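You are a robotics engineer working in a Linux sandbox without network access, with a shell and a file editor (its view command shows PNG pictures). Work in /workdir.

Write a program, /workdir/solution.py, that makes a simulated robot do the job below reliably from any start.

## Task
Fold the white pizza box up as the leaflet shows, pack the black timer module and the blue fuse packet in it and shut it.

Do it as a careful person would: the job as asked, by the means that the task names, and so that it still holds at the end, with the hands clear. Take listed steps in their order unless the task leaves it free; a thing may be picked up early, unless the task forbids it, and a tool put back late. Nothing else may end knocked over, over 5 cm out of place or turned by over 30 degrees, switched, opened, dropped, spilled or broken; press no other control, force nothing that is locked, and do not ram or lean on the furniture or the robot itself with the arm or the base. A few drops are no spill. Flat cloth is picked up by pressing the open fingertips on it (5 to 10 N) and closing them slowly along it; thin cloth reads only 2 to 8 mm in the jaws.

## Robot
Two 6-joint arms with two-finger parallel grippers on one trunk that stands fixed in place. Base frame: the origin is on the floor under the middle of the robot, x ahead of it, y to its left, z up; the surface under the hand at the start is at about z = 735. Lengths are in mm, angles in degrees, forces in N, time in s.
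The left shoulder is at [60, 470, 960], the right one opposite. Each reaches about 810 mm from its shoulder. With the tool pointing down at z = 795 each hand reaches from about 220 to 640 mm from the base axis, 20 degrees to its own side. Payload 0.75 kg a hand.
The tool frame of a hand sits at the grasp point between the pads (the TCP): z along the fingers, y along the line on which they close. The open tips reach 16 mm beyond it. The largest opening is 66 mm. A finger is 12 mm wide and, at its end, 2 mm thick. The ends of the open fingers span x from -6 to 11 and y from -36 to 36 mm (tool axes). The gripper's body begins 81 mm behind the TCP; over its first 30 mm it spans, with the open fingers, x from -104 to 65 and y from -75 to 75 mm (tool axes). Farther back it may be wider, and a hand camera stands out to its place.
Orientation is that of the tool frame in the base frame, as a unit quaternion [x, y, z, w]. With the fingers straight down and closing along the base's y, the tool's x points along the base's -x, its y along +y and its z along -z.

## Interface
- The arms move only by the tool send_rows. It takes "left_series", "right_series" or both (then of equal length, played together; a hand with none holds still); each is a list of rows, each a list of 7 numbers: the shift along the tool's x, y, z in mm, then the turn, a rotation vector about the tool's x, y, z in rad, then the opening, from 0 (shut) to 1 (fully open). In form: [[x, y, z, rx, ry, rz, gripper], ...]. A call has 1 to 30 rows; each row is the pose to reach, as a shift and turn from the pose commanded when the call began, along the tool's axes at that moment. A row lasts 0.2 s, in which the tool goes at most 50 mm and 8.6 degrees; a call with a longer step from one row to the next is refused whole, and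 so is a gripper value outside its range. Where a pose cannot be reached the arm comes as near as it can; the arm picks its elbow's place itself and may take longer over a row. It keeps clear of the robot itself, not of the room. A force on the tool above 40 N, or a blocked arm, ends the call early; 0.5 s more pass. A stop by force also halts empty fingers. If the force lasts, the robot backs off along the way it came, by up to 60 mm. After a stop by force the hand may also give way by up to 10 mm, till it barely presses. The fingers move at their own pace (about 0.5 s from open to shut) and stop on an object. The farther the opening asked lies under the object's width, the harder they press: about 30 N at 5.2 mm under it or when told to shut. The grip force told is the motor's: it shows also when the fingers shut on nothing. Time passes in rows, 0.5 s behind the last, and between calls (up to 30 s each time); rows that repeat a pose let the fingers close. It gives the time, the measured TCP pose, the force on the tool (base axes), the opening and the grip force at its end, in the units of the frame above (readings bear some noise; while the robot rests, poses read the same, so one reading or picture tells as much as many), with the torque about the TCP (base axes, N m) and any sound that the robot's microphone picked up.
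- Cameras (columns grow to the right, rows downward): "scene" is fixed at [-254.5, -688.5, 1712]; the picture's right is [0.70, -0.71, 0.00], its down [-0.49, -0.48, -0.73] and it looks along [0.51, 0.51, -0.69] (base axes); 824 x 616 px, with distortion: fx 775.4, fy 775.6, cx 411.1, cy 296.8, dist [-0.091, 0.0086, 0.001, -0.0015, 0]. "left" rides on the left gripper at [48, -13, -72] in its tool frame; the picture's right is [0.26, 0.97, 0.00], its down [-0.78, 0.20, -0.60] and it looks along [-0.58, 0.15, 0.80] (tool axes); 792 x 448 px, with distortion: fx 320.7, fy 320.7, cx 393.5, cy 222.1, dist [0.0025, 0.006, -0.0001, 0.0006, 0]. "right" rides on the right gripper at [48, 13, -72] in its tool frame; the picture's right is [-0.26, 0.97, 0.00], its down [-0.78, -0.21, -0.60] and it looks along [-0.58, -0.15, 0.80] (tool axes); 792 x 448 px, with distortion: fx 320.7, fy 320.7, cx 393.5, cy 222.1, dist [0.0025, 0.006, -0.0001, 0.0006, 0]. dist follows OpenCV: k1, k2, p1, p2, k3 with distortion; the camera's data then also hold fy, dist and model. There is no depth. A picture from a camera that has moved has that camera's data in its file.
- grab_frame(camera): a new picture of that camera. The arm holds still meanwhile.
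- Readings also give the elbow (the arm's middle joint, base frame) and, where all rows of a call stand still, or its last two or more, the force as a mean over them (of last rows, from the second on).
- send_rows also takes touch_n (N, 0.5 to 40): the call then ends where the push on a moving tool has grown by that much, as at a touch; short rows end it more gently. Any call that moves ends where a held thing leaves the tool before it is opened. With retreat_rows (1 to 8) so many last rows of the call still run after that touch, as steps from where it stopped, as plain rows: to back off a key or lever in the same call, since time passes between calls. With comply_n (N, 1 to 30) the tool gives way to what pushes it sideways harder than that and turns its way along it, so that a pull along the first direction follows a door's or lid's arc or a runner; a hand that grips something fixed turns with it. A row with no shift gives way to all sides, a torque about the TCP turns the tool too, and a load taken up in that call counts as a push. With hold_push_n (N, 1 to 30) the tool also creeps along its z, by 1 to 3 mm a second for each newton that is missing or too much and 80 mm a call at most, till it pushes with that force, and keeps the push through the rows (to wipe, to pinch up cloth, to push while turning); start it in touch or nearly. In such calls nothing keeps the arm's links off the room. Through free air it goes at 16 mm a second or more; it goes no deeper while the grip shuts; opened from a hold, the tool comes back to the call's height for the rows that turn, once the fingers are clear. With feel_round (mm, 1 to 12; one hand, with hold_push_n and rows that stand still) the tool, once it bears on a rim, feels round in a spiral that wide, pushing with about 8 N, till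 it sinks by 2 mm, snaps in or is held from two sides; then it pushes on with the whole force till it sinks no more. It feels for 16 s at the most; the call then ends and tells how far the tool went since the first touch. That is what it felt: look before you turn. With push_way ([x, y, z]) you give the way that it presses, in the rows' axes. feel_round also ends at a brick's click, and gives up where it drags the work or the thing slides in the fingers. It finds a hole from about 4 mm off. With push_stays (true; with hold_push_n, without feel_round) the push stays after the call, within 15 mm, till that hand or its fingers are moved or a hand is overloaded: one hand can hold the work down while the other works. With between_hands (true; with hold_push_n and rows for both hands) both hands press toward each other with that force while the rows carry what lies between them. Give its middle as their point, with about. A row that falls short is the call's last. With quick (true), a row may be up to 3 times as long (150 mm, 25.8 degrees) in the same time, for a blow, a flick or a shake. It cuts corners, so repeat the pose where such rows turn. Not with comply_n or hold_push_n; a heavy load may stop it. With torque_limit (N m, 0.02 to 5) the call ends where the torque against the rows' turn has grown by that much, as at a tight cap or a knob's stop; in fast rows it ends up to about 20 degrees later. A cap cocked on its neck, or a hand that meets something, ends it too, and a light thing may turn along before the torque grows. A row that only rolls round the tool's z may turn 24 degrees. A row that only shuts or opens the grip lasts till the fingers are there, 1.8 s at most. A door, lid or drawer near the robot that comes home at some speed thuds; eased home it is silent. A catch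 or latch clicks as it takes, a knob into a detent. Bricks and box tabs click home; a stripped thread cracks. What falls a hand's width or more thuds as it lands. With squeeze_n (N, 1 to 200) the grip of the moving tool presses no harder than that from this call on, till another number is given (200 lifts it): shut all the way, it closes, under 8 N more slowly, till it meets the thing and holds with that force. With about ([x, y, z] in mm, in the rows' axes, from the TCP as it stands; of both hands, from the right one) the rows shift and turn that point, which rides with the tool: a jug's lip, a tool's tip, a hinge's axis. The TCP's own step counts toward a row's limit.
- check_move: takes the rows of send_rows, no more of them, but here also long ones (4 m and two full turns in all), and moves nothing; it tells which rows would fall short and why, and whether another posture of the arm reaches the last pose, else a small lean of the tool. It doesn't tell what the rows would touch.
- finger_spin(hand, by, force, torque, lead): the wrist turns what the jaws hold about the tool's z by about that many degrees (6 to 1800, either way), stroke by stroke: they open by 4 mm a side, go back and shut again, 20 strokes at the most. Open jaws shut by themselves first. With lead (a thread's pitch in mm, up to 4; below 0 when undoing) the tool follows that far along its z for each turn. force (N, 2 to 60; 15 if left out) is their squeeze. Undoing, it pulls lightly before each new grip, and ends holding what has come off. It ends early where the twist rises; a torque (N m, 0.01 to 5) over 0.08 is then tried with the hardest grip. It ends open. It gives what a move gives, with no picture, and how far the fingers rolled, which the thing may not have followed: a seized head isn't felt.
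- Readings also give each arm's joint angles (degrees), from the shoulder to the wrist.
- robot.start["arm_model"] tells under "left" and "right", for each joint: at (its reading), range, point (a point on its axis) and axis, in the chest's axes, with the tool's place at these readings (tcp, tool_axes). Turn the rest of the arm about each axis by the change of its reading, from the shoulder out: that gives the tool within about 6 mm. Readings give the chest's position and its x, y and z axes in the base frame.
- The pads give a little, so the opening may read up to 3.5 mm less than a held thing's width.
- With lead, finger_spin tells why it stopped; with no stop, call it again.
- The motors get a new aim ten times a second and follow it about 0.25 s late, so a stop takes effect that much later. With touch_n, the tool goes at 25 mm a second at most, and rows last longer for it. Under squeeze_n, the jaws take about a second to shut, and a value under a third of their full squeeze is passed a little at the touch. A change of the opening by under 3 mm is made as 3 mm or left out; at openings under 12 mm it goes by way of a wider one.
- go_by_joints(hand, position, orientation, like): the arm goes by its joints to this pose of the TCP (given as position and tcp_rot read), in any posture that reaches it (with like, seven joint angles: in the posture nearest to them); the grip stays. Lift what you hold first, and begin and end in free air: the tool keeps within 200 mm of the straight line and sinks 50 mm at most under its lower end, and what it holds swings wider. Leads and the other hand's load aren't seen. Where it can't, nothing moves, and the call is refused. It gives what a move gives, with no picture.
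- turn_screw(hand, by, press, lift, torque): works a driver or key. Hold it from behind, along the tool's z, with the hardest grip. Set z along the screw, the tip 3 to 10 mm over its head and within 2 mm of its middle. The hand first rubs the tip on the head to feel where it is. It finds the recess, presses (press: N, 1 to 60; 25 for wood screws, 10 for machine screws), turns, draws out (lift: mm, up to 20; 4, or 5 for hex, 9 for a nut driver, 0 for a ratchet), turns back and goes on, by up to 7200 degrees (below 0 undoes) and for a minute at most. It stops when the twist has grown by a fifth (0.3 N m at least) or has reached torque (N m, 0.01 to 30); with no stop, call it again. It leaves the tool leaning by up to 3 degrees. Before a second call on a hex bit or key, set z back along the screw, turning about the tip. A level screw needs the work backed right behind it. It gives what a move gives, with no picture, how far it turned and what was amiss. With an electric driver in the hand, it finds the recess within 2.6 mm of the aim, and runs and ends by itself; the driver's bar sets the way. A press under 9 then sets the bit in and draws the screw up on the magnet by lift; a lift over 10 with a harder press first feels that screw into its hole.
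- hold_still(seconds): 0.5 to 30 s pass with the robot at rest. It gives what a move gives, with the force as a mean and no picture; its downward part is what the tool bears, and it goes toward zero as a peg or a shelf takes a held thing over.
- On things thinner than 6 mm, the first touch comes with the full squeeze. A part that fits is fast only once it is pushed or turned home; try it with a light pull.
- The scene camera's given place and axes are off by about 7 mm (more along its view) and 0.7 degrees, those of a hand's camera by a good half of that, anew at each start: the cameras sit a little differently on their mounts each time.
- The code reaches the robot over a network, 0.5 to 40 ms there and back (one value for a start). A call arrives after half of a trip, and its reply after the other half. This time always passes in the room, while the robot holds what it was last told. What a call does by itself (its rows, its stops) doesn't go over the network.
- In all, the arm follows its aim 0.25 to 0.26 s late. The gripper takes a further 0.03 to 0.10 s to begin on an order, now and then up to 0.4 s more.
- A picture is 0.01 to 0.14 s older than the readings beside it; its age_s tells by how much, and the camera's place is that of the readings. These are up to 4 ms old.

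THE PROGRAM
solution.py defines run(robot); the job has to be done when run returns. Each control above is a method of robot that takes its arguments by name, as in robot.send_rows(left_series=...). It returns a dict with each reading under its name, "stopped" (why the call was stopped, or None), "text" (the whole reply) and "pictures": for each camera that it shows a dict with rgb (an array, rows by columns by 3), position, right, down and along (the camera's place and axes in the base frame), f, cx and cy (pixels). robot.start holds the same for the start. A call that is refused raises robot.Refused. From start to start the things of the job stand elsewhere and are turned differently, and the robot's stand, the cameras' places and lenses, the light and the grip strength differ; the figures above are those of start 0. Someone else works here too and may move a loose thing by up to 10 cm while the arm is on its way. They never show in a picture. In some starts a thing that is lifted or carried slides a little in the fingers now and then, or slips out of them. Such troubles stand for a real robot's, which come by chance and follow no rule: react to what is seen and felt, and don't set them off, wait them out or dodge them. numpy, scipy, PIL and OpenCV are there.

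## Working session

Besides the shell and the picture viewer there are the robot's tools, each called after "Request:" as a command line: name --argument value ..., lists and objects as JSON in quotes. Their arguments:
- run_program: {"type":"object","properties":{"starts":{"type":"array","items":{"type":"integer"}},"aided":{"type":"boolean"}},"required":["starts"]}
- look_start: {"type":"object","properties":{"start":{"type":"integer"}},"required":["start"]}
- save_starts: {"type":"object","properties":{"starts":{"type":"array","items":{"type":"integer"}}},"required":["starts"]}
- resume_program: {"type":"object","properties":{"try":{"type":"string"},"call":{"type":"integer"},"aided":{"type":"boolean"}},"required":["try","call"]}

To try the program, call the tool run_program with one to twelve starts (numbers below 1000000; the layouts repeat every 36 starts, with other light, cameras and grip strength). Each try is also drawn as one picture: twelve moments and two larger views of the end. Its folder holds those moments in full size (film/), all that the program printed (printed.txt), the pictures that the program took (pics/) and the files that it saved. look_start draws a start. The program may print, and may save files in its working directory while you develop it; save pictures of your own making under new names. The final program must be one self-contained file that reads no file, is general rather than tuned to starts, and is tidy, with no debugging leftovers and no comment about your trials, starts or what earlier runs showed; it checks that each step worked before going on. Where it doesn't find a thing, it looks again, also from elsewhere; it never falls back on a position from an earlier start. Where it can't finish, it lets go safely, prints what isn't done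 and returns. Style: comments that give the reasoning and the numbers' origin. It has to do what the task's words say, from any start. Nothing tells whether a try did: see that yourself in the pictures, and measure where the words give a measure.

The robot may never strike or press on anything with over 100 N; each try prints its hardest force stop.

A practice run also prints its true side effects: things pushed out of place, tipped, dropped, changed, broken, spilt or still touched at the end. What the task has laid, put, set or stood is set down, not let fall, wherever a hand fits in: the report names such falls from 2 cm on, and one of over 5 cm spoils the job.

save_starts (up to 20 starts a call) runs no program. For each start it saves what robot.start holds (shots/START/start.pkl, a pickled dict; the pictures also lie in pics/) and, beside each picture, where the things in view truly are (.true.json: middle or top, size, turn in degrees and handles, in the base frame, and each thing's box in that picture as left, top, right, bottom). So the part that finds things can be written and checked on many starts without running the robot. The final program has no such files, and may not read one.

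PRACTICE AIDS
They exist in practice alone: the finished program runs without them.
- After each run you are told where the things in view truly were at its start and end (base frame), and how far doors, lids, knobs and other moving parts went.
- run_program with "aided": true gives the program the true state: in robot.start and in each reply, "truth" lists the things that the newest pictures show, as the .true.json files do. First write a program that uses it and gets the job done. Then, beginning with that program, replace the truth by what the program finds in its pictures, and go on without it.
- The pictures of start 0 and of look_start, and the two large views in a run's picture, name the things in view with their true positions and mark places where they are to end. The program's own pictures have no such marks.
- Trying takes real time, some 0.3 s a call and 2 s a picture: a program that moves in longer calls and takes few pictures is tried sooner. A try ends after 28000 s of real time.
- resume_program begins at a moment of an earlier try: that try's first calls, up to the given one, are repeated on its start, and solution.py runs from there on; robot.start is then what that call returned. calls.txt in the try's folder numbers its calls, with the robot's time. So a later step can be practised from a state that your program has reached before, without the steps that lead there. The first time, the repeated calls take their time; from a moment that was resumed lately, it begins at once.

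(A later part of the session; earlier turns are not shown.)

```bash
cd /workdir && ls && wc -l src/*.py && cat src/j_job.py
```

```text
__pycache__
ana.py
cam.py
dry.py
exp.py
final_058.py
final_070.py
final_072.py
fit0.py
fit1.py
fit2.py
fit3.py
geo0.py
gv.py
idk.py
idk2.py
idk3.py
idk4.py
kin.py
lg.sh
lib.py
lib0.py
log.txt
mk.sh
mont.py
pics
py
rec.pkl
rec.py
res.py
res2.py
runs
shots
sl.sh
solution.py
src
src_041
src_044
src_048
src_049
src_051
src_052
src_053
src_055
src_056
src_057
src_058
src_070
start0
sum.py
tmp
top.py
true_poses.npy
    82 src/a_math.py
   384 src/b_arm.py
   144 src/c_box.py
   275 src/d_vision.py
   367 src/e_room.py
   158 src/f_plan.py
   708 src/g_steps.py
   122 src/j_job.py
   129 src/z_debug.py
  2369 total


# ---------------------------------------------------------------- the job
def leaflet(box):
    """The stages of the job in the leaflet's order. Within a stage the first step that is missing comes next."""
    near, far = '-+' if cosd(box.place[2]) > 0 else '+-'
    s = {'-': -1, '+': 1}
    # The flap is left springy, at about 55 degrees: its push on the front wall is what keeps the lid shut.
    flap = [Tip('flap', (0, 238)), Fold('flap', [(0, 140), (0, 125), (-40, 130), (40, 130)], 97, 40, 54.)]
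    wings = [*(Tip('wing' + tag, (106 * s[tag], 175), 0) for tag in (near, far)),
             *(Fold('wing' + tag, [(-u * s[tag], v) for u, v in ((20, 140), (10, 160), (-10, 130), (45, 135))], 161, 88, 97.)
               for tag in (far, near))]
    return [
        [Lift('side' + near, 'side' + far), Lift('side' + far, 'side' + near),
         *(Fold('side' + tag, [(-u * s[tag], v) for v in (0, 35, -35) for u in (15, 35)], 148, 78, 86.) for tag in (near, far))],
        [Ear('front', far), Ear('front', near)],
        [Ear('back', near), Ear('back', far)],
        [Tip('front', (0, -88)), Roll()],
        flap,
        wings,
        # What is already folded is checked once more, since it cannot be mended with the lid up.
        [Roll(), Ear('back', near), Ear('back', far), *flap, *wings, Raise()],
        [Pack(good, u) for good, u in zip(goods(), (-33, 39))],
        [Raise(), Shut()]]


class Job:
    def __init__(self, robot):
        self.bot = Bot(robot)
        self.eyes = Eyes(self.bot)
        self.stages = leaflet(self.eyes.box)

    def attempt(self, action, *arguments):
        """Do something, and get the hands out of it if it goes wrong."""
        try:
            action(*arguments)
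            return True
        except Exception as trouble:
            print('That went wrong:', trouble)
            self.let_go()
            return False

    def let_go(self):
        """Open the fingers of the hands that are down at the work and draw them back, or else straight up one by one."""
        for arms, back in ((self.bot.arms, 30), (self.bot.arms[:1], 0), (self.bot.arms[1:], 0), (self.bot.arms[:1], 0)):
            paths = [Path(arm).by(0, 4, width=min(arm.width + 14, OPEN)) for arm in arms if arm.point()[2] < TABLE + 130]
            with suppress(Trouble):
                self.bot.play([path.by(-path.end.R[:, 2] * back).by(Z * 50) for path in paths], squeeze_n=200)
                if back:
                    return

    def look(self, result=()):
        """Each look is from somewhere else and covers 35 degrees either way. The later ones allow for a box that was spun round."""
        turns = 0, 0, 0, 65, -65, 0, 130, -130, 180
        if not any(self.attempt(self.eyes.look, dict(result), i % 5, turn) for i, turn in enumerate(turns)):
            raise Trouble('the box was not found again')

    def move_box(self, coming):
        """Bring the box to a place that suits the coming steps, in as few strokes as the arms allow."""
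        eyes = self.eyes
        goal, promised = best_place(eyes.room, eyes.box, coming)
        for _ in range(12):
            off = norm(difference(PLACES[goal], eyes.box.place) * SLIDE_MM)
            if off < 8 or off < 35 and coming[0].plan(eyes)[0] > min(promised - 3, 6) and eyes.lies_well():
                return
            before, route = routes(eyes.room, eyes.box)[1], [goal]
            while before[route[-1]] >= 0:
                route.append(before[route[-1]])
            kind, moves = Draw if has_handle(eyes.box) else Slide, []
            route = [i for i in route if norm(difference(PLACES[i], eyes.box.place) * SLIDE_MM) < kind.longest] or [route[-1]]
            for target in dict.fromkeys(route[int(part * (len(route) - 1))] for part in (0, .3, .5, .7, .85)):
                moves.append(kind(eyes.room, eyes.box, difference(PLACES[target], eyes.box.place)))
                if moves[-1].score > 4:
                    break
            move = max(moves, key=lambda m: m.score)
            if move.score < -10:
                return
            self.attempt(move.perform, eyes)
            self.look()

    def finish(self, stage, later):
        eyes, placed = self.eyes, False
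        while missing := [step for step in stage if not step.done(eyes.box)]:
            step = missing[0]
            score, *plan = step.plan(eyes)
            if not placed and (score < 3 or not eyes.lies_well()):
                self.move_box(missing + later)
                placed = True
                continue
            step.tries, placed = step.tries + 1, False
            if step.tries > 7:
                raise Trouble(f'the step "{step}" did not work')
            if score > -15:
                print('Next:', step)
                self.attempt(step.perform, eyes, *plan)
                self.look(step.result)

    def work(self):
        self.eyes.calibrate()
        self.look()
        self.stages = leaflet(self.eyes.box)
        while len(self.stages) > 1:
            self.finish(self.stages[0], sum(self.stages[1:], []))
            del self.stages[0]
        self.finish(self.stages[0], [])
        # The lid has to stay shut by itself.
        self.bot.hold(10)
        self.look()
        self.finish(self.stages[0], [])

    def missing(self):
        return dict.fromkeys(str(step) for stage in self.stages for step in stage if not step.done(self.eyes.box))


def run(robot):
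    job = Job(robot)
    try:
        job.work()
        print('The box is folded, packed and shut.')
    except Exception as trouble:
        job.let_go()
        print(f'Stopped, since {trouble}. Not done: {", ".join(job.missing()) or "the last check"}.')
```

```bash
cd /workdir && cat src/d_vision.py
```

```text
# ---------------------------------------------------------------- seeing the box
class View:
    """A picture, with the camera's position p and axes R (right, down, along)."""

    def __init__(self, picture, p=None, R=None):
        self.picture, self.rgb = picture, np.float32(picture['rgb'])
        self.p = np.array(picture['position'], float) if p is None else p
        self.R = np.column_stack([picture[axis] for axis in ('right', 'down', 'along')]) if R is None else R
        grey = cv2.GaussianBlur(self.rgb.mean(2), (0, 0), .6)
        self.white = max(np.percentile(grey, 98), 150)
        # Logarithms, so that an edge counts the same in shadow. Brown cut edges are darkest in blue.
        self.bright, self.blue = np.log(grey + 8), np.log(cv2.GaussianBlur(self.rgb[..., 2], (0, 0), .6) + 8)
        # The robot is black and, unlike a cut edge or a slot, broad.
        robot = cv2.morphologyEx(np.uint8(grey < .3 * self.white), cv2.MORPH_OPEN, np.ones((9, 9), np.uint8))
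        self.clear = 1 - cv2.dilate(robot, np.ones((11, 11), np.uint8))

    def move(self, change):
        self.p, self.R = self.p + change[:3], rmat(change[3:]) @ self.R

    def project(self, points):
        x, y, depth = np.moveaxis((points - self.p) @ self.R, -1, 0)
        x, y = (np.clip(c / np.maximum(depth, 1), -1.6, 1.6) for c in (x, y))
        (k1, k2, p1, p2, k3), r2, lens = self.picture['dist'], x * x + y * y, self.picture
        radial = 1 + r2 * (k1 + r2 * (k2 + r2 * k3))
        return np.stack([lens['f'] * (x * radial + 2 * p1 * x * y + p2 * (r2 + 2 * x * x)) + lens['cx'],
                         lens['fy'] * (y * radial + 2 * p2 * x * y + p1 * (r2 + 2 * y * y)) + lens['cy']], -1)

    def sees(self, pixels):
        return sample(self.clear, pixels, 0, 'constant') > 0


def sample(image, pixels, order=1, mode='nearest'):
    return map_coordinates(image, [pixels[..., 1], pixels[..., 0]], order=order, mode=mode)


def outline_points():
    """Points 6 mm apart along all outlines: panel, (u, v, 0), outward direction, and the panel whose
    crease runs there (-1 on a cut edge)."""
    found = []
    for i, ring in [*enumerate(panel[3] for panel in PANELS.values()), *((0, slot) for slot in SLOTS)]:
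        joined = [j for j in range(len(NAMES)) if i == PARENT[j] or j == PARENT[i]] if ring not in SLOTS else []
        for a, b in zip(np.array(ring), np.roll(ring, -1, 0)):
            out, count = unit(np.array([b[1] - a[1], a[0] - b[0]])), int(norm(b - a) / 6)
            for point in (a + (b - a) * (k + .5) / count for k in range(count)):
                crease = max((max(i, j) for j in joined if covers(NAMES[j], point + out)), default=-1)
                found.append((i, *point, 0, *out, 0, crease))
    found = np.array(found)
    return found[:, 0].astype(int), found[:, 1:4], found[:, 4:7], found[:, 7].astype(int)


EDGE_PANEL, EDGE_POINT, EDGE_OUT, EDGE_CREASE = outline_points()
CORNER = np.array([-140, -160])    # (u, v) of the first cell of the 1 mm masks of the panels
MASKS = np.array([cv2.fillPoly(np.zeros((420, 281), np.uint8), [np.int32(np.round(panel[3] - CORNER))], 1)
                  for panel in PANELS.values()], bool)


def card_on_ray(eye, points, R, t):
    """For every panel and point: how far behind the point the line of sight meets that panel (nan: nowhere)."""
    eyes, rays = np.einsum('pi,pij->pj', eye - t, R), unit(points - eye) @ R
    far = -eyes[:, 2:] / np.where(np.abs(rays[..., 2]) < 1e-6, 1e-6, rays[..., 2])
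    cell = np.clip(eyes[:, None, :2] + far[..., None] * rays[..., :2] - CORNER + .5, 0, [280, 419]).astype(int)
    met = MASKS[np.arange(len(R))[:, None], cell[..., 1], cell[..., 0]]
    return np.where(met, far - norm(points - eye, axis=1), np.nan)


class Edges:
    """The edges that a view should show of a box, and how the picture answers across each of them.

    A face that looks up is lit, so its border is a step from bright to darker. Of a steep panel the
    cut edge itself is seen, as a dark line.
    """

    def __init__(self, view, box, reach, panels=None):
        pick = np.arange(len(EDGE_PANEL)) if panels is None else np.flatnonzero(panels[EDGE_PANEL])
        (R, t), panel, crease = box.frames(), EDGE_PANEL[pick], EDGE_CREASE[pick]
        middle = t[panel] + np.einsum('nij,nj->ni', R[panel], EDGE_POINT[pick])
        out, inner, eye = np.einsum('nij,nj->ni', R[panel], EDGE_OUT[pick]), R[panel, :, 2], unit(view.p - middle)
        facing, cut = (eye * inner).sum(1), (eye * out).sum(1)
        face = inner * np.sign(facing)[:, None]
        step = (face[:, 2] > .45) & (np.abs(facing) > .3)
        # Creases are rounded, so their outer edge lies short of the corner.
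        points = middle + CARD / 2 * np.where(crease[:, None] >= 0, .7 * (face + out), face * step[:, None])
        ridge = (facing < -.55) & (face[:, 2] > .8) & (np.array([box.angle[name] for name in NAMES])[crease] > 60)
        other = np.arange(len(NAMES))[:, None] != panel
        ahead, beyond = (np.where(other, card_on_ray(view.p, points + out * d, R, t), np.nan) for d in (-1, 3.5))
        pixel, scale = view.project(points), view.picture['f'] / norm(view.p - points, axis=1)
        along = view.project(points + np.cross(inner, out)) - pixel
        good = view.sees(pixel) & (norm(along, axis=1) > .4 * scale) & ~(ahead < -3).any(0) & ~(beyond < -5).any(0)
        good &= np.where(crease >= 0, ridge, np.where(step, np.isnan(beyond).all(0) | (cut > .6), cut > .4))
        self.view, self.panel, self.points = view, panel[good], points[good]
        self.pixel, along, step = pixel[good], along[good], step[good]
        across = unit(along[:, ::-1] * [1, -1])
        across *= np.sign(((view.project(self.points + out[good]) - self.pixel) * across).sum(1))[:, None]
        # Pixels that an edge moves across itself for each mm that its point moves along x, y and z.
        self.gain = np.column_stack([((view.project(self.points + d) - self.pixel) * across).sum(1) for d in (X, Y, Z)])
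        self.offsets = np.arange(-reach, reach + .1, .5)
        line = self.pixel[:, None] + across[:, None] * self.offsets[:, None]
        half = np.where(step, 1.1, cut[good] * scale[good] * CARD / 2 + 1.3)[:, None, None] * across[:, None]

        def profile(image, rows, side):
            """Averaged over 6 mm of edge, about the pitch of the flutes that show in a cut."""
            return sum(sample(image, (line + side * half + along[:, None] * d)[rows]) for d in (-2.2, 0, 2.2)) / 3
        contrast = np.zeros(line.shape[:2])
        contrast[step] = profile(view.bright, step, -1) - profile(view.bright, step, 1)
        before, centre, after = (profile(view.blue, ~step, side) for side in (-1, 0, 1))
        contrast[~step] = .7 * np.minimum(before, after) + .15 * (before + after) - centre
        self.answer = np.maximum(contrast, 0) / (np.abs(contrast) + .2) * view.sees(line)

    def peaks(self):
        """Strength and exact offset of the local maxima of the answers."""
        a, b, c = self.answer[:, :-2], self.answer[:, 1:-1], self.answer[:, 2:]
        strength = np.where((b > a) & (b >= c), np.maximum(b - .2, 0), 0)
        return strength, self.offsets[1:-1] + np.clip(.25 * (c - a) / np.maximum(2 * b - a - c, 1e-6), -.25, .25)

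    def confirmed(self):
        """Which edges the picture shows within about a pixel of where they should be."""
        strength, offset = self.peaks()
        return ((strength > .12) & (np.abs(offset) < 1.3)).any(1)

    def by_box(self, box):
        """Pixels that each edge moves per mm or degree of x, y, yaw and each crease."""
        R, t = box.frames()
        axes, hinges = np.einsum('pij,pj->pi', R, AXIS), t + np.einsum('pij,pj->pi', R, CREASE)
        axes[0] = Z
        swing = np.radians(np.cross(axes[:, None], self.points - hinges[:, None]))
        return np.column_stack([self.gain[:, :2], ((swing * self.gain).sum(2) * CARRIES[:, self.panel]).T])

    def by_camera(self):
        return -np.column_stack([self.gain, np.radians(np.cross(self.points - self.view.p, self.gain))])


def fit_edges(edges, slopes, prior, spread, widths):
    """The change of parameters that lays the edges on nearby peaks, looked for in narrowing windows,
    and its information matrix. `prior` and `spread` are what is expected of that change."""
    strength, offset = (np.vstack(part) for part in zip(*(e.peaks() for e in edges)))
    change, pull = np.zeros(len(prior)), np.diag(1 / np.square(spread))
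    for width in np.repeat(widths, 3):
        weight = strength * np.exp(-.5 * ((offset - (slopes @ change)[:, None]) / width) ** 2)
        total = weight.sum(1) + 1e-9
        trust = slopes.T * total / (total + .1) / max(width, 1) ** 2
        information = trust @ slopes + pull
        change = np.linalg.solve(information, trust @ ((weight * offset).sum(1) / total) + pull @ prior)
    return change, information


def search_place(views, box, shift, turn, blur, panels=None):
    """The best place for the box on a grid of shifts and turns, forgiving `blur` pixels."""
    edges = [Edges(view, box, 1.2 * shift + 3 * turn, panels) for view in views]
    answer = maximum_filter1d(np.vstack([e.answer for e in edges]), int(4 * blur) + 1, axis=1)
    slopes = np.vstack([e.by_box(box)[:, :3] for e in edges])
    shifts = np.arange(-(shift // (1.5 * blur)), shift // (1.5 * blur) + 1) * 1.5 * blur
    grid = np.array(list(product(shifts, shifts, np.linspace(-turn, turn, 2 * int(turn / blur * 1.5) + 1))))
    scores = np.zeros(len(grid))
    for slope, row in zip(slopes, answer):
        scores += np.interp(grid @ slope, edges[0].offsets, row, 0, 0)
    return box.but(place=box.place + grid[scores.argmax()])


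def merit(views, box, panels=None, reach=1.):
    """Edges that are within `reach` pixels of where the box has them count for it, missing ones against it."""
    return sum(np.clip(Edges(view, box, reach, panels).answer.max(1) * 5 - 1.2, -1, 1).sum() for view in views)


def search_angles(views, box, name, choices, price=.03, reach=1.):
    """The box with each of several sets of angles, those first that the pictures show best.
    Each degree of change has its price in merit."""
    def score(angles):
        change = sum(abs(angle - box.angle[crease]) for crease, angle in angles.items())
        return merit(views, box.but(angles), CARRIES[NAMES.index(name)], reach) - price * change
    return [box.but(angles) for angles in sorted(choices, key=score, reverse=True)]


def search_crease(views, box, name, price):
    angles = np.arange(-10, 93, 2) if name in ('front', 'back', 'lid') else np.arange(-12, 125, 3)
    return search_angles(views, box, name, [{name: a} for a in angles], price)[0]


def refine(views, box, spread, widths, place_spread=(20, 20, 10), sway=np.zeros((0, 6))):
    """Fit place and creases together. `spread` tells how far each crease may be from where it is,
    and the rows of `sway` how far the cameras may be shifted and turned."""
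    box, spread = box.but(box.locked()), {**spread, **dict.fromkeys(box.locked(), .01)}
    expected = np.array([*box.place, *(box.angle[name] for name in NAMES[1:]), *[0] * len(sway)])
    state, spread = expected.copy(), [*place_spread, *(spread.get(name, 1.5) for name in NAMES[1:]), *[1] * len(sway)]
    for window in (widths, (1, .7)):
        edges = [Edges(view, box, 2 * widths[0] + 2) for view in views]
        slopes = np.vstack([np.hstack([e.by_box(box), e.by_camera() @ sway.T]) for e in edges])
        change = fit_edges(edges, slopes, expected - state, spread, window)[0]
        state += change
        box = Box(state[:3], zip(NAMES[1:], state[3:]))
        for view in views:
            view.move(change[len(NAMES) + 2:] @ sway)
    return box


def refine_close(view, box, loose, fingertip):
    """The same for a close view. In a cramped posture the hand may be tipped by a degree about its fingertips."""
    tips = [[*np.radians(np.cross(axis, view.p - fingertip)), *axis] for axis in (.6 * X, .6 * Y)]
    return refine([view], box, dict.fromkeys(loose, 4), (9, 6, 4, 2.5), (2, 2, 1), np.array([[*Z, 0, 0, 0], *tips]))


def agreement(views, box):
    """For each panel, how many of its edge points the views confirm and how many they should."""
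    edges = [Edges(view, box, 2) for view in views]
    panel, confirmed = np.concatenate([e.panel for e in edges]), np.concatenate([e.confirmed() for e in edges])
    return np.bincount(panel, confirmed, len(NAMES)), np.bincount(panel, minlength=len(NAMES))


def locate_camera(view, box, doubt):
    """Move a view's camera, which may be off by `doubt` mm at the box, till the box fits the picture.
    Returns the information matrix of its shift and turn."""
    found = search_place([view], box, doubt, doubt / 9, 1 + doubt / 20)
    view.p, view.R = box.origin + box.R @ found.R.T @ (view.p - found.origin), box.R @ found.R.T @ view.R
    for widths in ((3 + doubt / 12, 4, 3), (3, 2, 1.4), (1, .7)):
        edges = Edges(view, box, 2 * widths[0] + 2)
        change, information = fit_edges([edges], edges.by_camera(), np.zeros(6), [30] * 3 + [5] * 3, widths)
        view.move(change)
    return information


def fit_front(views, box):
    """The front wall's three creases have to be looked for together: latched, or sprung back part way."""
    curls = ((0, 0), (30, 8), (54, 8), (54, 32), (54, 48), (42, 62))
    loose = [dict(zip(ROLLED, (front, *curl))) for curl in curls for front in range(0, 70, 2)]
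    boxes = [box.but(ROLLED), *search_angles(views, box, 'front', loose, reach=1.5)[:4]]
    return max((refine(views, b, dict.fromkeys(ROLLED, 10), (3, 2)) for b in boxes), key=lambda b: merit(views, b))


def fit_lid(views, box):
    """Likewise the back wall and the lid, which show few edges of their own once the wings stand up."""
    loose = [{'back': back, 'lid': lid} for back in range(4, 53, 8) for lid in np.arange(-4, 70, 2.5)]
    boxes = [refine(views, b, {'back': 5, 'lid': 5}, (4, 3, 2)) for b in search_angles(views, box, 'back', loose, reach=2.5)[:5]]
    boxes = [box.but(SHUT), *(search_crease(views, b, 'flap', .1) for b in boxes)]
    return max((refine(views, b, dict.fromkeys(SHUT, 3), (3, 2)) for b in boxes), key=lambda b: merit(views, b))


def fit_creases(views, box, names):
    """Look for these creases over their whole range, and for any other whose panel is not where it was."""
    for price in (.03, .4):
        if 'top' in names or 'front' in names and box.rolled:
            box, names = fit_front(views, box), set(names) - set(ROLLED)
        if 'back' in names and box.total('wing-', 'wing+') > 140:
            box, names = fit_lid(views, box), set(names) - set(SHUT)
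        for name in sorted(set(names) - set(box.locked()), key=NAMES.index):
            box = search_crease(views, box, name, price)
        box = refine(views, box, {**dict.fromkeys(NAMES, 2.5), **dict.fromkeys(names, 6)}, (2.5, 1.6))
        confirmed, expected = agreement(views, box)
        names = {NAMES[j] for i in np.flatnonzero((expected >= 6) & (confirmed < .5 * expected)) for j in family(i)[:-1]}
        if not names:
            break
    return box


def track(views, box, result):
    """The box that the views show, given the last one and the angles that some creases should have now.

    The search spreads out from the last place, since the box may have slipped or been moved.
    """
    shifts = np.array(list(product(range(-110, 111, 55), range(-110, 111, 55), (0, -22, 22))))
    shifts, found = shifts[np.argsort(norm(shifts * [1, 1, 2], axis=1))], []

    def share(candidate):
        confirmed, expected = (n.sum() for n in agreement(views, candidate))
        return confirmed / max(expected, 50)
    for group in (shifts[:1], shifts[1:19], shifts[19:]):
        guesses = [refine(views, search_place(views, box.but(angles, box.place + shift), 36, 13, 2.5), dict.fromkeys(result, 8), (4, 3, 2))
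                   for shift in group for angles in ([result, {}] if result else [{}])]
        for guess in sorted(guesses, key=share, reverse=True)[:2]:
            found.append(fit_creases(views, guess, result))
        if max(map(share, found)) > .75:
            break
    best = max(found, key=lambda candidate: merit(views, candidate))
    # The shut box shows mostly thin edges, of which fewer are confirmed.
    return best.but(place=(*best.place[:2], wrap(best.place[2]))) if share(best) > (.5 if best.shut else .6) else None
```

```bash
cd /workdir && cat src/c_box.py && cat src/e_room.py
```

```text
# ---------------------------------------------------------------- the box
def both_halves(points):
    return points + [(-u, v) for u, v in points[::-1]]


# The flat blank in (u, v), measured in close pictures. For each panel: the panel that it hangs on,
# the middle of that crease, the direction from the crease to the free edge, and the outline.
CARD = 3.
PANELS = {
    'base': (None, (0, 0), (0, 0), both_halves([(91.5, -61.5), (91.5, 61.5)])),
    'front': ('base', (0, -61.5), (0, -1), both_halves([(92.8, -104.5), (92.8, -61.5)])),
    'top': ('front', (0, -104.5), (0, -1), both_halves([(88.9, -111.3), (88.9, -104.5)])),
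    'inner': ('top', (0, -111.3), (0, -1), both_halves(
        [(33, -152.3), (34, -155.3), (67, -155.3), (68, -152.3), (85.4, -152.3), (88.5, -111.3)])),
    'back': ('base', (0, 61.5), (0, 1), both_halves([(91.45, 61.5), (91.45, 104.7)])),
    'lid': ('back', (0, 104.7), (0, 1), both_halves([(87.9, 104.7), (87.9, 217.7)])),
    'flap': ('lid', (0, 217.7), (0, 1), both_halves([(82.3, 217.7), (70.8, 252.2)]))}
PANELS.update({
    name + tag: (parent, (s * crease[0], crease[1]), (s * way[0], way[1]), [(s * u, v) for u, v in outline][::s])
    for s, tag in ((-1, '-'), (1, '+')) for name, parent, crease, way, outline in (
        ('side', 'base', (91.5, 0), (1, 0), [(91.5, -58.4), (134.3, -58.4), (134.3, 58.4), (91.5, 58.4)]),
        ('front ear', 'side' + tag, (113.3, -58.2), (0, -1),
         [(94.5, -114.1), (122.3, -114.1), (132.2, -94), (132.2, -58.2), (94.5, -58.2)]),
        ('back ear', 'side' + tag, (113.3, 58.2), (0, 1),
         [(94.5, 58.2), (132.3, 58.2), (132.3, 88.5), (122.5, 108.4), (94.5, 108.4)]),
        ('wing', 'lid', (86.9, 173), (1, 0),
         [(86.9, 110.3), (94, 111.5), (100.6, 116.2), (109.3, 126.3), (116.3, 137.9), (121.9, 149.5),
          (121.9, 197.3), (86.9, 211.2)]))})
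SLOTS = [[(u, -52.8), (u + 36.6, -52.8), (u + 36.6, -57.45), (u, -57.45)] for u in (-68.5, 31.9)]
NAMES = list(PANELS)
PARENT = [NAMES.index(parent) if parent else -1 for parent, *_ in PANELS.values()]
CREASE = np.array([[*panel[1], 0.] for panel in PANELS.values()])
AXIS = np.array([[way[1], -way[0], 0.] for _, _, way, _ in PANELS.values()])
WALL = 46.    # height of the rolled front wall
ROLLED = {'front': 89., 'top': 83., 'inner': 96.}    # its creases once the tabs are in the slots
SHUT = {'back': 87., 'lid': 94., 'flap': 86.}    # the lid's once the flap is tucked in behind it


def family(i):
    """A panel and all those that it hangs on."""
    return [i] + family(PARENT[i]) if i >= 0 else []


CARRIES = np.array([[j in family(i) for i in range(len(NAMES))] for j in range(len(NAMES))])


def covers(name, point, margin=0.):
    return cv2.pointPolygonTest(np.float32(PANELS[name][3]), (float(point[0]), float(point[1])), True) > -margin


def panel_points():
    """Points about 10 mm apart all over the card, and the panel of each."""
    found = []
    for i, name in enumerate(NAMES):
        low, high = np.min(PANELS[name][3], 0), np.max(PANELS[name][3], 0)
        grid = product(*(np.linspace(a, b, int((b - a) / 11) + 2) for a, b in zip(low, high)))
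        found += [(u, v, 0, i) for u, v in grid if covers(name, (u, v), 2)]
    return np.array(found)[:, :3], np.array(found)[:, 3].astype(int)


POINTS, POINT_PANEL = panel_points()


class Box:
    """Where the base lies (x, y, yaw) and how far each crease is folded."""

    def __init__(self, place=(0, 0, 0), angles=()):
        self.place = np.array(place, float)
        self.angle = {**dict.fromkeys(NAMES, 0.), **dict(angles)}
        self.R, self.origin = Rz(self.place[2]), np.array([*self.place[:2], 0])
        self.U, self.V = self.R.T[:2]

    def but(self, angles=(), place=None):
        return Box(self.place if place is None else place, {**self.angle, **dict(angles)})

    def total(self, *names):
        return sum(self.angle[name] for name in names)

    @property
    def rolled(self):
        """Let go without being latched, the front wall springs back to about 52 degrees."""
        return self.angle['front'] > 78 and self.total(*ROLLED) > 240

    @property
    def raised(self):
        """Swung upright and let go, the back wall springs back to about 45 degrees."""
        return self.total('back', 'lid') >= 33

    @property
    def shut(self):
        """Let go without being tucked in, back wall and lid spring back to about 50 degrees each."""
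        return self.rolled and self.angle['back'] > 72 and self.total('back', 'lid') > 160

    def locked(self):
        """The angles that the latched front wall and the tucked flap leave no choice in."""
        walls = {name + tag: 89.5 for name in ('side', 'front ear') for tag in '-+'}
        return {**ROLLED, **walls, **{name: SHUT[name] for name in ('back', 'flap') if self.shut}} if self.rolled else {}

    def at(self, u, v, h=0.):
        return self.origin + self.R @ [u, v, TABLE + h]

    def local(self, point):
        return (point - self.at(0, 0)) @ self.R

    def placed(self, pose):
        """A pose worked out for a box at the origin, carried over to this one."""
        return pose.but(point=self.origin + self.R @ pose.point, R=self.R @ pose.R, load=self.R @ pose.load)

    def frames(self):
        """For every panel the turn and shift that take (u, v, 0) of the blank to its middle plane."""
        R, t = rmat(AXIS * np.array([self.angle[name] for name in NAMES])[:, None]), np.zeros((len(NAMES), 3))
        R[0], t[0] = self.R, self.at(0, 0, CARD / 2)
        for i, parent in list(enumerate(PARENT))[1:]:
            R[i] = R[parent] @ R[i]
            t[i] = t[parent] + (R[parent] - R[i]) @ CREASE[i]
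        return R, t

    def on(self, name, u, v, side=0):
        """A point of a panel, on its inner face (side 1) or outer face (-1), and the panel's axes."""
        R, t = (part[NAMES.index(name)] for part in self.frames())
        return t + R @ [u, v, side * CARD / 2], R

    def crease(self, name):
        """Middle of a crease, the way its panel points when unfolded, and the panel's depth."""
        parent, crease, way, outline = PANELS[name]
        point, R = self.on(parent, *crease)
        return point, R @ [*way, 0], ((np.array(outline) - crease) @ way).max()

    def points(self):
        R, t = self.frames()
        return t[POINT_PANEL] + np.einsum('nij,nj->ni', R[POINT_PANEL], POINTS)

    def rim(self):
        """The corners of all panels, and points 15 mm apart at most between them."""
        rings = (t + np.array(PANELS[name][3]) @ R[:, :2].T for name, R, t in zip(NAMES, *self.frames()))
        return np.vstack([np.linspace(a, b, int(norm(b - a) / 15) + 1, False)
                          for ring in rings for a, b in zip(ring, np.roll(ring, -1, 0))])

    def standing(self):
        """Small balls that cover whatever stands up from the table."""
        points = self.points()
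        return np.insert(points[points[:, 2] > TABLE + 8], 3, 3., axis=1)


# ---------------------------------------------------------------- the table and what is on it
CELL = 4.
MAP_X, MAP_Y = np.arange(100, 900, CELL), np.arange(-560, 560, CELL)
MAP = np.stack(np.meshgrid(MAP_X, MAP_Y, indexing='ij'), -1)
TRUNK_X, TRUNK_Z = 180., 838.    # front and top of the robot's own trunk


def from_above(view, height, cells=MAP):
    """The colours that a view shows on a level plane, and where it shows that plane steeply enough."""
    points = np.insert(cells, 2, TABLE + height, axis=-1)
    pixels = view.project(points)
    colour = cv2.remap(cv2.GaussianBlur(view.rgb, (0, 0), 1), np.float32(pixels), None, cv2.INTER_LINEAR)
    inside = ((pixels > 0) & (pixels < view.rgb.shape[1::-1])).all(-1) & (unit(view.p - points)[..., 2] > .4)
    return colour, inside & ((points - view.p) @ view.R[:, 2] > 0), view.sees(pixels)


def footprint(box, shape=MAP.shape[:2], corner=MAP[0, 0]):
    """Map of the cells under a box."""
    cells = np.zeros(shape, np.uint8)
    for name, R, t in zip(NAMES, *box.frames()):
        outline = ((t + np.array(PANELS[name][3]) @ R[:, :2].T)[:, :2] - corner) / CELL
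        cv2.fillPoly(cells, [np.int32(outline[:, ::-1] * 16)], 1, shift=4)
    return cells


def grown(cells, by):
    return distance_transform_edt(cells == 0) * CELL <= by


def blank_matches(view):
    """Likely places of the flat blank, best first: white inside its outline, not around it.
    The search ends at the hands' reach of 640 mm, since the leaflet behind that is white too."""
    colour, inside, clear = from_above(view, CARD)
    least = colour.min(2)
    white = np.float32(np.clip((least / np.percentile(least[inside], 97) - .76) * 8, -1, 1) * inside * clear)
    found = []
    for yaw in range(-180, 180, 4):
        shape = footprint(Box((0, 0, yaw)), (151, 151), -75 * CELL)
        ring = grown(shape, 28) & (shape == 0)
        score = cv2.filter2D(white, -1, np.float32(shape / shape.sum() - ring / ring.sum()), borderType=cv2.BORDER_CONSTANT)
        score[norm(MAP, axis=-1) > 640] = -9
        found.append((score.max(), *MAP.reshape(-1, 2)[score.argmax()], yaw))
    best = []
    for _, *place in sorted(found, reverse=True):
        if all(abs(wrap(place[2] - other.place[2])) > 40 for other in best):
            best.append(Box(place))
    return best[:3]


class Room:
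    """Where the table begins and what stands on it, from calibrated views of the flat blank."""

    def __init__(self, views, box):
        blank = grown(footprint(box), 8)
        ring = grown(blank, 24) & ~blank
        seen, mat, wood, green = np.zeros((4, *blank.shape))
        for view in views:
            colour, inside, clear = from_above(view, 0)
            colour, clear = np.log(colour + 8), inside & clear
            if (ring & clear).sum() > 100:
                # Tints are taken against the mat beside the blank, which cancels the camera's colour cast.
                r, g, b = np.moveaxis(colour - np.median(colour[ring & clear], 0), -1, 0)
                seen += clear
                mat += clear & (np.abs(r - b) < .11) & (np.abs(2 * g - r - b) < .11) & (g < .3)
                wood += clear & (r - b > .35) & (r > g) & (r - b < .9)
                green += clear & (2 * g - r - b > .2) & (g > r)
        mat, wood, green = (votes > seen * .5 for votes in (mat, wood, green))
        mat = cv2.morphologyEx(np.uint8(mat), cv2.MORPH_OPEN, np.ones((3, 3), np.uint8)) > 0
        labels = cv2.connectedComponents(np.uint8(mat | blank))[1]
        mat &= labels == labels[blank][0]
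        # The mat begins a centimetre behind the table's edge; the blank hides some of that line.
        first = mat.argmax(0)
        usable = mat.any(0) & ~blank[first - 2, np.arange(len(first))] & (seen[first - 2, np.arange(len(first))] > 0)
        if usable.sum() < 20:
            raise Trouble('the edge of the table was not seen')
        self.line = least_squares(lambda c: np.polyval(c, MAP_Y[usable]) - MAP_X[first[usable]],
                                  [0, np.percentile(MAP_X[first[usable]], 30)], loss='cauchy', f_scale=3).x
        taken = ~(mat | wood | blank) & (seen > 0) & (self.on_table(MAP) > 20)
        taken = cv2.morphologyEx(np.uint8(taken), cv2.MORPH_OPEN, np.ones((5, 5), np.uint8)) > 0
        self.board = np.median(MAP[green & taken], 0) if (green & taken).sum() > 50 else None
        low = np.zeros_like(taken) if self.board is None else norm(MAP - self.board, axis=-1) < 190
        self.to_any, self.to_tall = (distance_transform_edt(~cells) * CELL for cells in (taken, taken & ~low))

    def on_table(self, points):
        """How far points lie behind the table's front edge."""
        return points[..., 0] - np.polyval(self.line, points[..., 1])

    def look_up(self, distances, points):
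        cell = np.clip((points[..., :2] - MAP[0, 0]) / CELL + .5, 0, np.array(distances.shape) - 1).astype(int)
        return distances[cell[..., 0], cell[..., 1]]

    def card_room(self, points):
        """How far points of the card keep from other things and from the robot."""
        return np.minimum(self.look_up(self.to_any, points), points[..., 0] - TRUNK_X).min(-1)

    def hand_room(self, centres, radii):
        """The same for the balls of a hand, which may pass over the board and its goods (26 mm high)."""
        low = np.maximum(self.look_up(self.to_any, centres), centres[..., 2] - TABLE - 26)
        return (np.minimum(np.minimum(low, self.look_up(self.to_tall, centres) + 15), trunk_room(centres)) - radii).min(-1)


def trunk_room(points):
    """Distance from the trunk, less the 14 mm that the robot's own check keeps from it and the 6 mm
    by which a pressing hand is commanded beyond its place."""
    return np.hypot(np.maximum(points[..., 0] - TRUNK_X, 0), np.maximum(points[..., 2] - TRUNK_Z, 0)) - 20


def detail(image):
    """What is left of a picture in cells of 1 mm without its broad shading."""
    return cv2.GaussianBlur(np.float32(image), (0, 0), 1.5) - cv2.GaussianBlur(np.float32(image), (0, 0), 6)


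class Good:
    """A block to be packed. Seen from above it shows a `pattern` in the `measure` of red, green and blue.
    Only what shows at all of its `levels` counts, which takes its sides out of a slanting view."""
    NEARBY = np.stack(np.meshgrid(*[np.arange(-190., 191)] * 2, indexing='ij'), -1)
    CHEQUER = .02 * (-1) ** NEARBY.sum(-1)    # laid over a picture, it keeps faint likenesses from scoring

    def __init__(self, name, size, squeeze, levels, measure, pattern):
        self.name, self.size, self.squeeze = name, np.array(size, float), squeeze
        self.levels, self.measure, self.pattern = levels, measure, detail(pattern)
        self.foot = self.yaw = None

    def corners(self):
        return self.foot + np.array(list(product((-.5, .5), (-.5, .5), (0,)))) * self.size @ Rz(self.yaw).T

    def match(self, view, near, floor, yaws):
        """The best correlation with the pattern on one floor, and the foot and the yaw that give it."""
        colour = np.array([from_above(view, floor + level, near + self.NEARBY)[0] for level in self.levels])
        measure, found = detail(self.measure(*np.moveaxis(colour + 8, -1, 0)).min(0)), []
        for yaw in yaws:
            cells = self.NEARBY @ Rz(yaw)[:2, :2].T
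            turned = cv2.remap(measure, np.float32(cells[..., ::-1] + 190), None, cv2.INTER_LINEAR) + self.CHEQUER
            _, score, _, corner = cv2.minMaxLoc(cv2.matchTemplate(np.float32(turned), self.pattern, cv2.TM_CCOEFF_NORMED))
            i, j = np.add(corner[::-1], np.array(self.pattern.shape) // 2)
            found.append((score, *(near + cells[i, j]), TABLE + floor, yaw))
        return max(found)

    def find(self, view, near, box):
        """It lies on the box's floor, on the 9 mm board if there is green around it, or on the table.
        One that has slipped from the fingers may also lie on a wall, where it looks larger.
        The goods correlate to about 0.85, other things to 0.6 at the most."""
        score, *foot, yaw = max(self.match(view, near[:2], floor, range(0, 360, 8)) for floor in (5, WALL))
        red, green, blue = np.moveaxis(from_above(view, 9, foot[:2] + Rz(np.arange(0, 360, 5))[None, :, :2, 0] * 42)[0], -1, 0)
        beyond = (np.abs(box.local(foot)[:2]) - [90, 60]).max()
        floor = CARD if beyond < 0 else 9. * (np.mean(green * green > 1.15 * red * blue) > .15)
        yaws = yaw + np.add.outer(range(0, 360, 90), range(-6, 7, 2)).ravel()    # the label is nearly square
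        score, *foot, yaw = max(self.match(view, near[:2], h, yaws) for h in (floor, WALL)[:1 + (abs(beyond) < 45)])
        if score > .65:
            self.foot, self.yaw = np.array(foot), wrap(yaw)
        return score > .65

    def unmoved(self, view):
        """From close by the fingers hide part of it, so a weaker likeness will do."""
        score, *foot, _ = self.match(view, self.foot[:2], self.foot[2] - TABLE, self.yaw + np.arange(-8, 9, 4))
        return score > .5 and norm(foot - self.foot) < 9


def goods():
    """The timer's top is glossy and may look grey, so it is known by its label and its digits, as measured in
    close pictures. The fuse packet is blue all round; it is a light carton, to be held softly."""
    face = np.zeros((65, 39))
    face[34:63, 7:33], face[8:25, 14:26] = 1, .55
    return [Good('timer module', (66, 40, 17), 10, [17], lambda r, g, b: np.sqrt((r + g + b) / 300), face),
            Good('fuse packet', (50, 34, 16), 6, [0, 16], lambda r, g, b: np.clip(np.log(b * b / r / g) / 2, 0, .6),
                 np.pad(np.ones((51, 35)), 8))]


# ---------------------------------------------------------------- looking
def outward(arm, point):
    return unit((point - SHOULDER[arm.hand]) * [1, 1, 0])


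def parked(arm):
    return Pose(np.array([300, -370 * SIGN[arm.hand], TABLE + 250]), frame(-Z, Y), TIP, OPEN)


def viewing(arm, target, R, distance):
    """The pose that shows a target in the strip of the picture that the fingers leave free."""
    place, axes = MOUNT[arm.hand]
    return Pose(target - distance * R @ axes @ unit(np.array([0, -.4, 1])), R, place, OPEN)


def reachable(arm, pose, margin=5):
    balls = pose.balls()
    return (joint_room(arm.hand, pose.p[None], pose.R[None]) > margin
            and (np.minimum(trunk_room(balls) + 16, balls[:, 2] - TABLE - 50) - balls[:, 3]).min() > 30)


def posts(arm):
    """Poses high over the arm's own half of the table from which to look at the box."""
    s = -SIGN[arm.hand]
    for x, y, h, tilt, roll in product((240, 300, 360, 420), (130, 200, 280), (210, 270, 330), (0, 15, 30), range(-80, 81, 20)):
        point = np.array([x, s * y, TABLE + h])
        out = outward(arm, point)
        pose = Pose(point, leaning(out, tilt, np.cross(Z, out)) @ Rz(roll), TIP, OPEN)
        if reachable(arm, pose) and (pose.balls() @ [0, s, 0, -1]).min() > 35:
            yield pose


class Eyes:
    """Keeps track of the box."""
    # Errors to expect in Arm.cal, from the robot's description.
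    CAL_SPREAD = np.repeat([2.5, 4, .4, 5, .6], [6, 3, 3, 3, 2])

    def __init__(self, bot):
        self.bot, self.box, self.room, self.alarmed = bot, Box(), None, False
        self.posts = {arm: list(posts(arm)) for arm in bot.arms}

    def view(self, camera):
        picture = self.bot.call('grab_frame', camera=camera)['pictures'][camera]
        return View(picture) if camera == 'scene' else View(picture, *getattr(self.bot, camera).camera())

    def aside(self, *arms):
        self.bot.travel({arm: parked(arm) for arm in arms}, 200)

    def lookouts(self, box, changed=(), rank=0):
        """The two lookouts, one for each hand, that show a box best, above all the creases that have changed."""
        points, weight = box.points()[::3], 1 + 3 * CARRIES[[NAMES.index(name) for name in changed]].any(0)[POINT_PANEL[::3]]
        shown = []
        for arm in self.bot.arms:
            place, axes = MOUNT[arm.hand]
            rays = points - np.array([pose.p + pose.R @ place for pose in self.posts[arm]])[:, None]
            x, y, depth = np.moveaxis(rays @ np.array([pose.R @ axes for pose in self.posts[arm]]), -1, 0)
            # The open fingers leave a strip along the top of the picture and a band down its middle.
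            free = (np.abs(x) < 1.1 * depth) & (np.abs(y) < .64 * depth) & ((y < -.27 * depth) | (np.abs(x) < .28 * depth))
            shown.append(free * np.minimum(-unit(rays)[..., 2], .85) ** 2 / np.maximum(depth, 300))
        firsts = np.argsort(-shown[0] @ weight)[rank * 25:][:25]
        worth = np.array([np.sqrt(shown[0][i] + shown[1]) @ weight for i in firsts])
        i, j = np.unravel_index(np.argsort(-worth, axis=None)[rank * 200], worth.shape)
        return {arm: self.posts[arm][k] for arm, k in zip(self.bot.arms, (firsts[i], j))}

    def calibration_poses(self, arm, count):
        """Views of the blank that differ from each other as much as the joints allow.
        They aim at its middle, or also at its ends if the arm hardly reaches that."""
        poses = []
        for aims in ((-20, 110), (-110, 200), (-200, 290)):
            for v, tilt, side, roll, distance in product(aims, (0, 20, 42), (-60, 0, 60), range(-150, 151, 30), (220, 330)):
                target = self.box.at(0, v)
                out = outward(arm, target)
                pose = viewing(arm, target, leaning(Rz(side) @ out, tilt, np.cross(Z, out)) @ Rz(roll), distance)
                # The hand stays on the robot's side of the blank's far edge, where nothing can stand.
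                near = pose.balls()[:, 0].max() < self.box.at(0, 50)[0] + 90
                if near and reachable(arm, pose, 10) and pose.point[2] > target[2] + distance * .7:
                    poses.append(pose)
            if len(poses) >= 2 * count:
                break
        else:
            raise Trouble(f'the blank lies too far from the {arm.hand} arm')
        q = np.array([arm.joints_for(pose) for pose in poses]) * [3, 2, 2, 1, 1.5, .6]
        chosen = [int(norm(q - q.mean(0), axis=1).argmin())]
        while len(chosen) < count:
            chosen.append(int(cdist(q, q[chosen]).min(1).argmax()))
        return [poses[i] for i in sorted(chosen, key=lambda i: q[i, 5])]

    def shot(self, arm, doubt, hints=()):
        """Take a picture and measure where its camera is, relative to the blank. None if nothing fits.
        With `hints`, the blank's place is not known yet, and the whole picture is searched as well."""
        view = self.view(arm.hand)
        p, R = view.p, view.R
        for box in [*hints, *blank_matches(view)] if hints else [self.box]:
            for tip in (0 * X, 4 * X, -4 * X, 4 * Y, -4 * Y):
                view.p, view.R = box.at(0, 50) + rmat(tip) @ (p - box.at(0, 50)), rmat(tip) @ R
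                information = locate_camera(view, box, doubt)
                confirmed, expected = (n.sum() for n in agreement([view], box))
                if confirmed > max(50, .85 * expected):
                    # The arm itself repeats to about 0.3 mm and 0.1 degrees, however sharp the picture is.
                    doubts = np.linalg.inv(information) * .25 + np.diag(np.repeat([.3, .1], 3) ** 2)
                    self.box = box
                    return dict(arm=arm, q=arm.q, view=view, p=box.local(view.p), R=box.R.T @ view.R,
                                weight=np.linalg.cholesky(np.linalg.inv(doubts)).T)

    def fit_arms(self, shots):
        """Find the arms' errors and the blank's place that explain the shots. Returns each shot's misfit."""
        arms = [arm for arm in self.bot.arms if any(shot['arm'] is arm for shot in shots)]

        def misfits(x):
            box, cals, out = Box(x[:3]), dict(zip(arms, x[3:].reshape(-1, 17))), []
            for shot in shots:
                p, R = shot['arm'].camera(shot['q'], cals[shot['arm']])
                out += [*shot['weight'] @ [*(p - box.at(*shot['p'])), *rvec(R @ shot['R'].T @ box.R.T)]]
            return np.concatenate([out, (x[:3] - self.box.place) / [25, 25, 3], *(c / self.CAL_SPREAD for c in cals.values())])
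        fit = least_squares(misfits, np.concatenate([self.box.place, *(arm.cal for arm in arms)]), method='lm')
        self.box = Box(fit.x[:3])
        for arm, cal in zip(arms, fit.x[3:].reshape(-1, 17)):
            arm.cal = cal
            arm.goal = Pose(arm.point(), arm.tool()[1], TIP, arm.goal.width)
        return norm(fit.fun[:6 * len(shots)].reshape(-1, 6), axis=1)

    def find_blank(self):
        """The arms may hide the blank from the scene camera, so that only hints at where a hand should look."""
        self.aside(*self.bot.arms)
        hints = blank_matches(self.view('scene'))
        for box, arm in product([hints[0], Box((420, 40, 0)), *hints[1:]], self.bot.arms):
            self.bot.travel({arm: self.lookouts(box)[arm]}, 90)
            found = self.shot(arm, 70, hints)
            self.aside(arm)
            if found:
                return
        raise Trouble('the blank was not found')

    def calibrate(self):
        """Find the flat blank, calibrate both arms on it and map the table."""
        for _ in range(3):
            self.find_blank()
            shots = []
            for arm in self.bot.arms:
                own = []
                for pose in [self.lookouts(self.box)[arm], *self.calibration_poses(arm, 9)]:
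                    self.bot.travel({arm: pose}, 90)
                    if shot := self.shot(arm, 70 if len(own) < 2 else 30):
                        own.append(shot)
                        self.fit_arms(own)
                self.aside(arm)
                shots += own
            # Shots that disagree mean that the blank was moved meanwhile.
            misfit = self.fit_arms(shots) if shots else []
            if all(sum(shot['arm'] is arm and m < 8 for shot, m in zip(shots, misfit)) >= 7 for arm in self.bot.arms):
                for shot in shots:
                    shot['view'].p, shot['view'].R = self.box.at(*shot['p']), self.box.R @ shot['R']
                self.room = Room([shot['view'] for shot in shots], self.box)
                return
        raise Trouble('the arms could not be calibrated on the blank')

    def lies_well(self):
        return lying_room(self.room, self.box, self.box.place[None])[0] > 4

    def headroom(self, result=()):
        """A height at which the fingertips pass over the box."""
        return max(*(box.points()[:, 2].max() - TABLE + 35 for box in (self.box, self.box.but(result))), 70)

    def glance(self, arm, loose=(), strict=False):
        """Check and sharpen the box's place with the camera of a hand that is already near it."""
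        view = self.view(arm.hand)
        box = refine_close(view, self.box, loose, arm.point())
        confirmed, expected = (n.sum() for n in agreement([view], box))
        if confirmed > .6 * expected:
            self.box = box
        if strict:
            # A second alarm in a row is ignored: the look from above has then found the box in place.
            self.alarmed = not self.alarmed and expected > 15 and confirmed < .45 * expected
            if self.alarmed:
                raise Trouble('the box is no longer where it was')

    def look(self, result, rank, turn):
        """Find the box again from above, after a step that should have brought its creases to `result`."""
        self.bot.travel(self.lookouts(self.box.but(result), result, rank), self.headroom(result))
        box = track([self.view(arm.hand) for arm in self.bot.arms], self.box.but(place=self.box.place + [0, 0, turn]), result)
        if box is None:
            raise Trouble('the box was not seen')
        self.box = box

    def search(self, good, targets):
        """Look for one of the goods with the right hand's camera, from above each target in turn."""
        arm, card = self.bot.right, self.box.standing()[None]
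        for target in (np.array([*xy[:2], TABLE]) for xy in targets):
            out = outward(arm, target)
            poses = (viewing(arm, target, leaning(out, tilt, np.cross(Z, out)) @ Rz(roll), distance)
                     for tilt, distance, roll in product((10, 25, 40), (260, 330), (0, 45, -45, 90, -90)))
            pose = next((x for x in poses if reachable(arm, x) and gaps(x.balls()[None], card)[0, 0] > 15), None)
            if pose:
                self.bot.travel({arm: pose}, self.headroom())
                if good.find(self.view('right'), target, self.box):
                    return
        raise Trouble(f'the {good.name} was not found')
```

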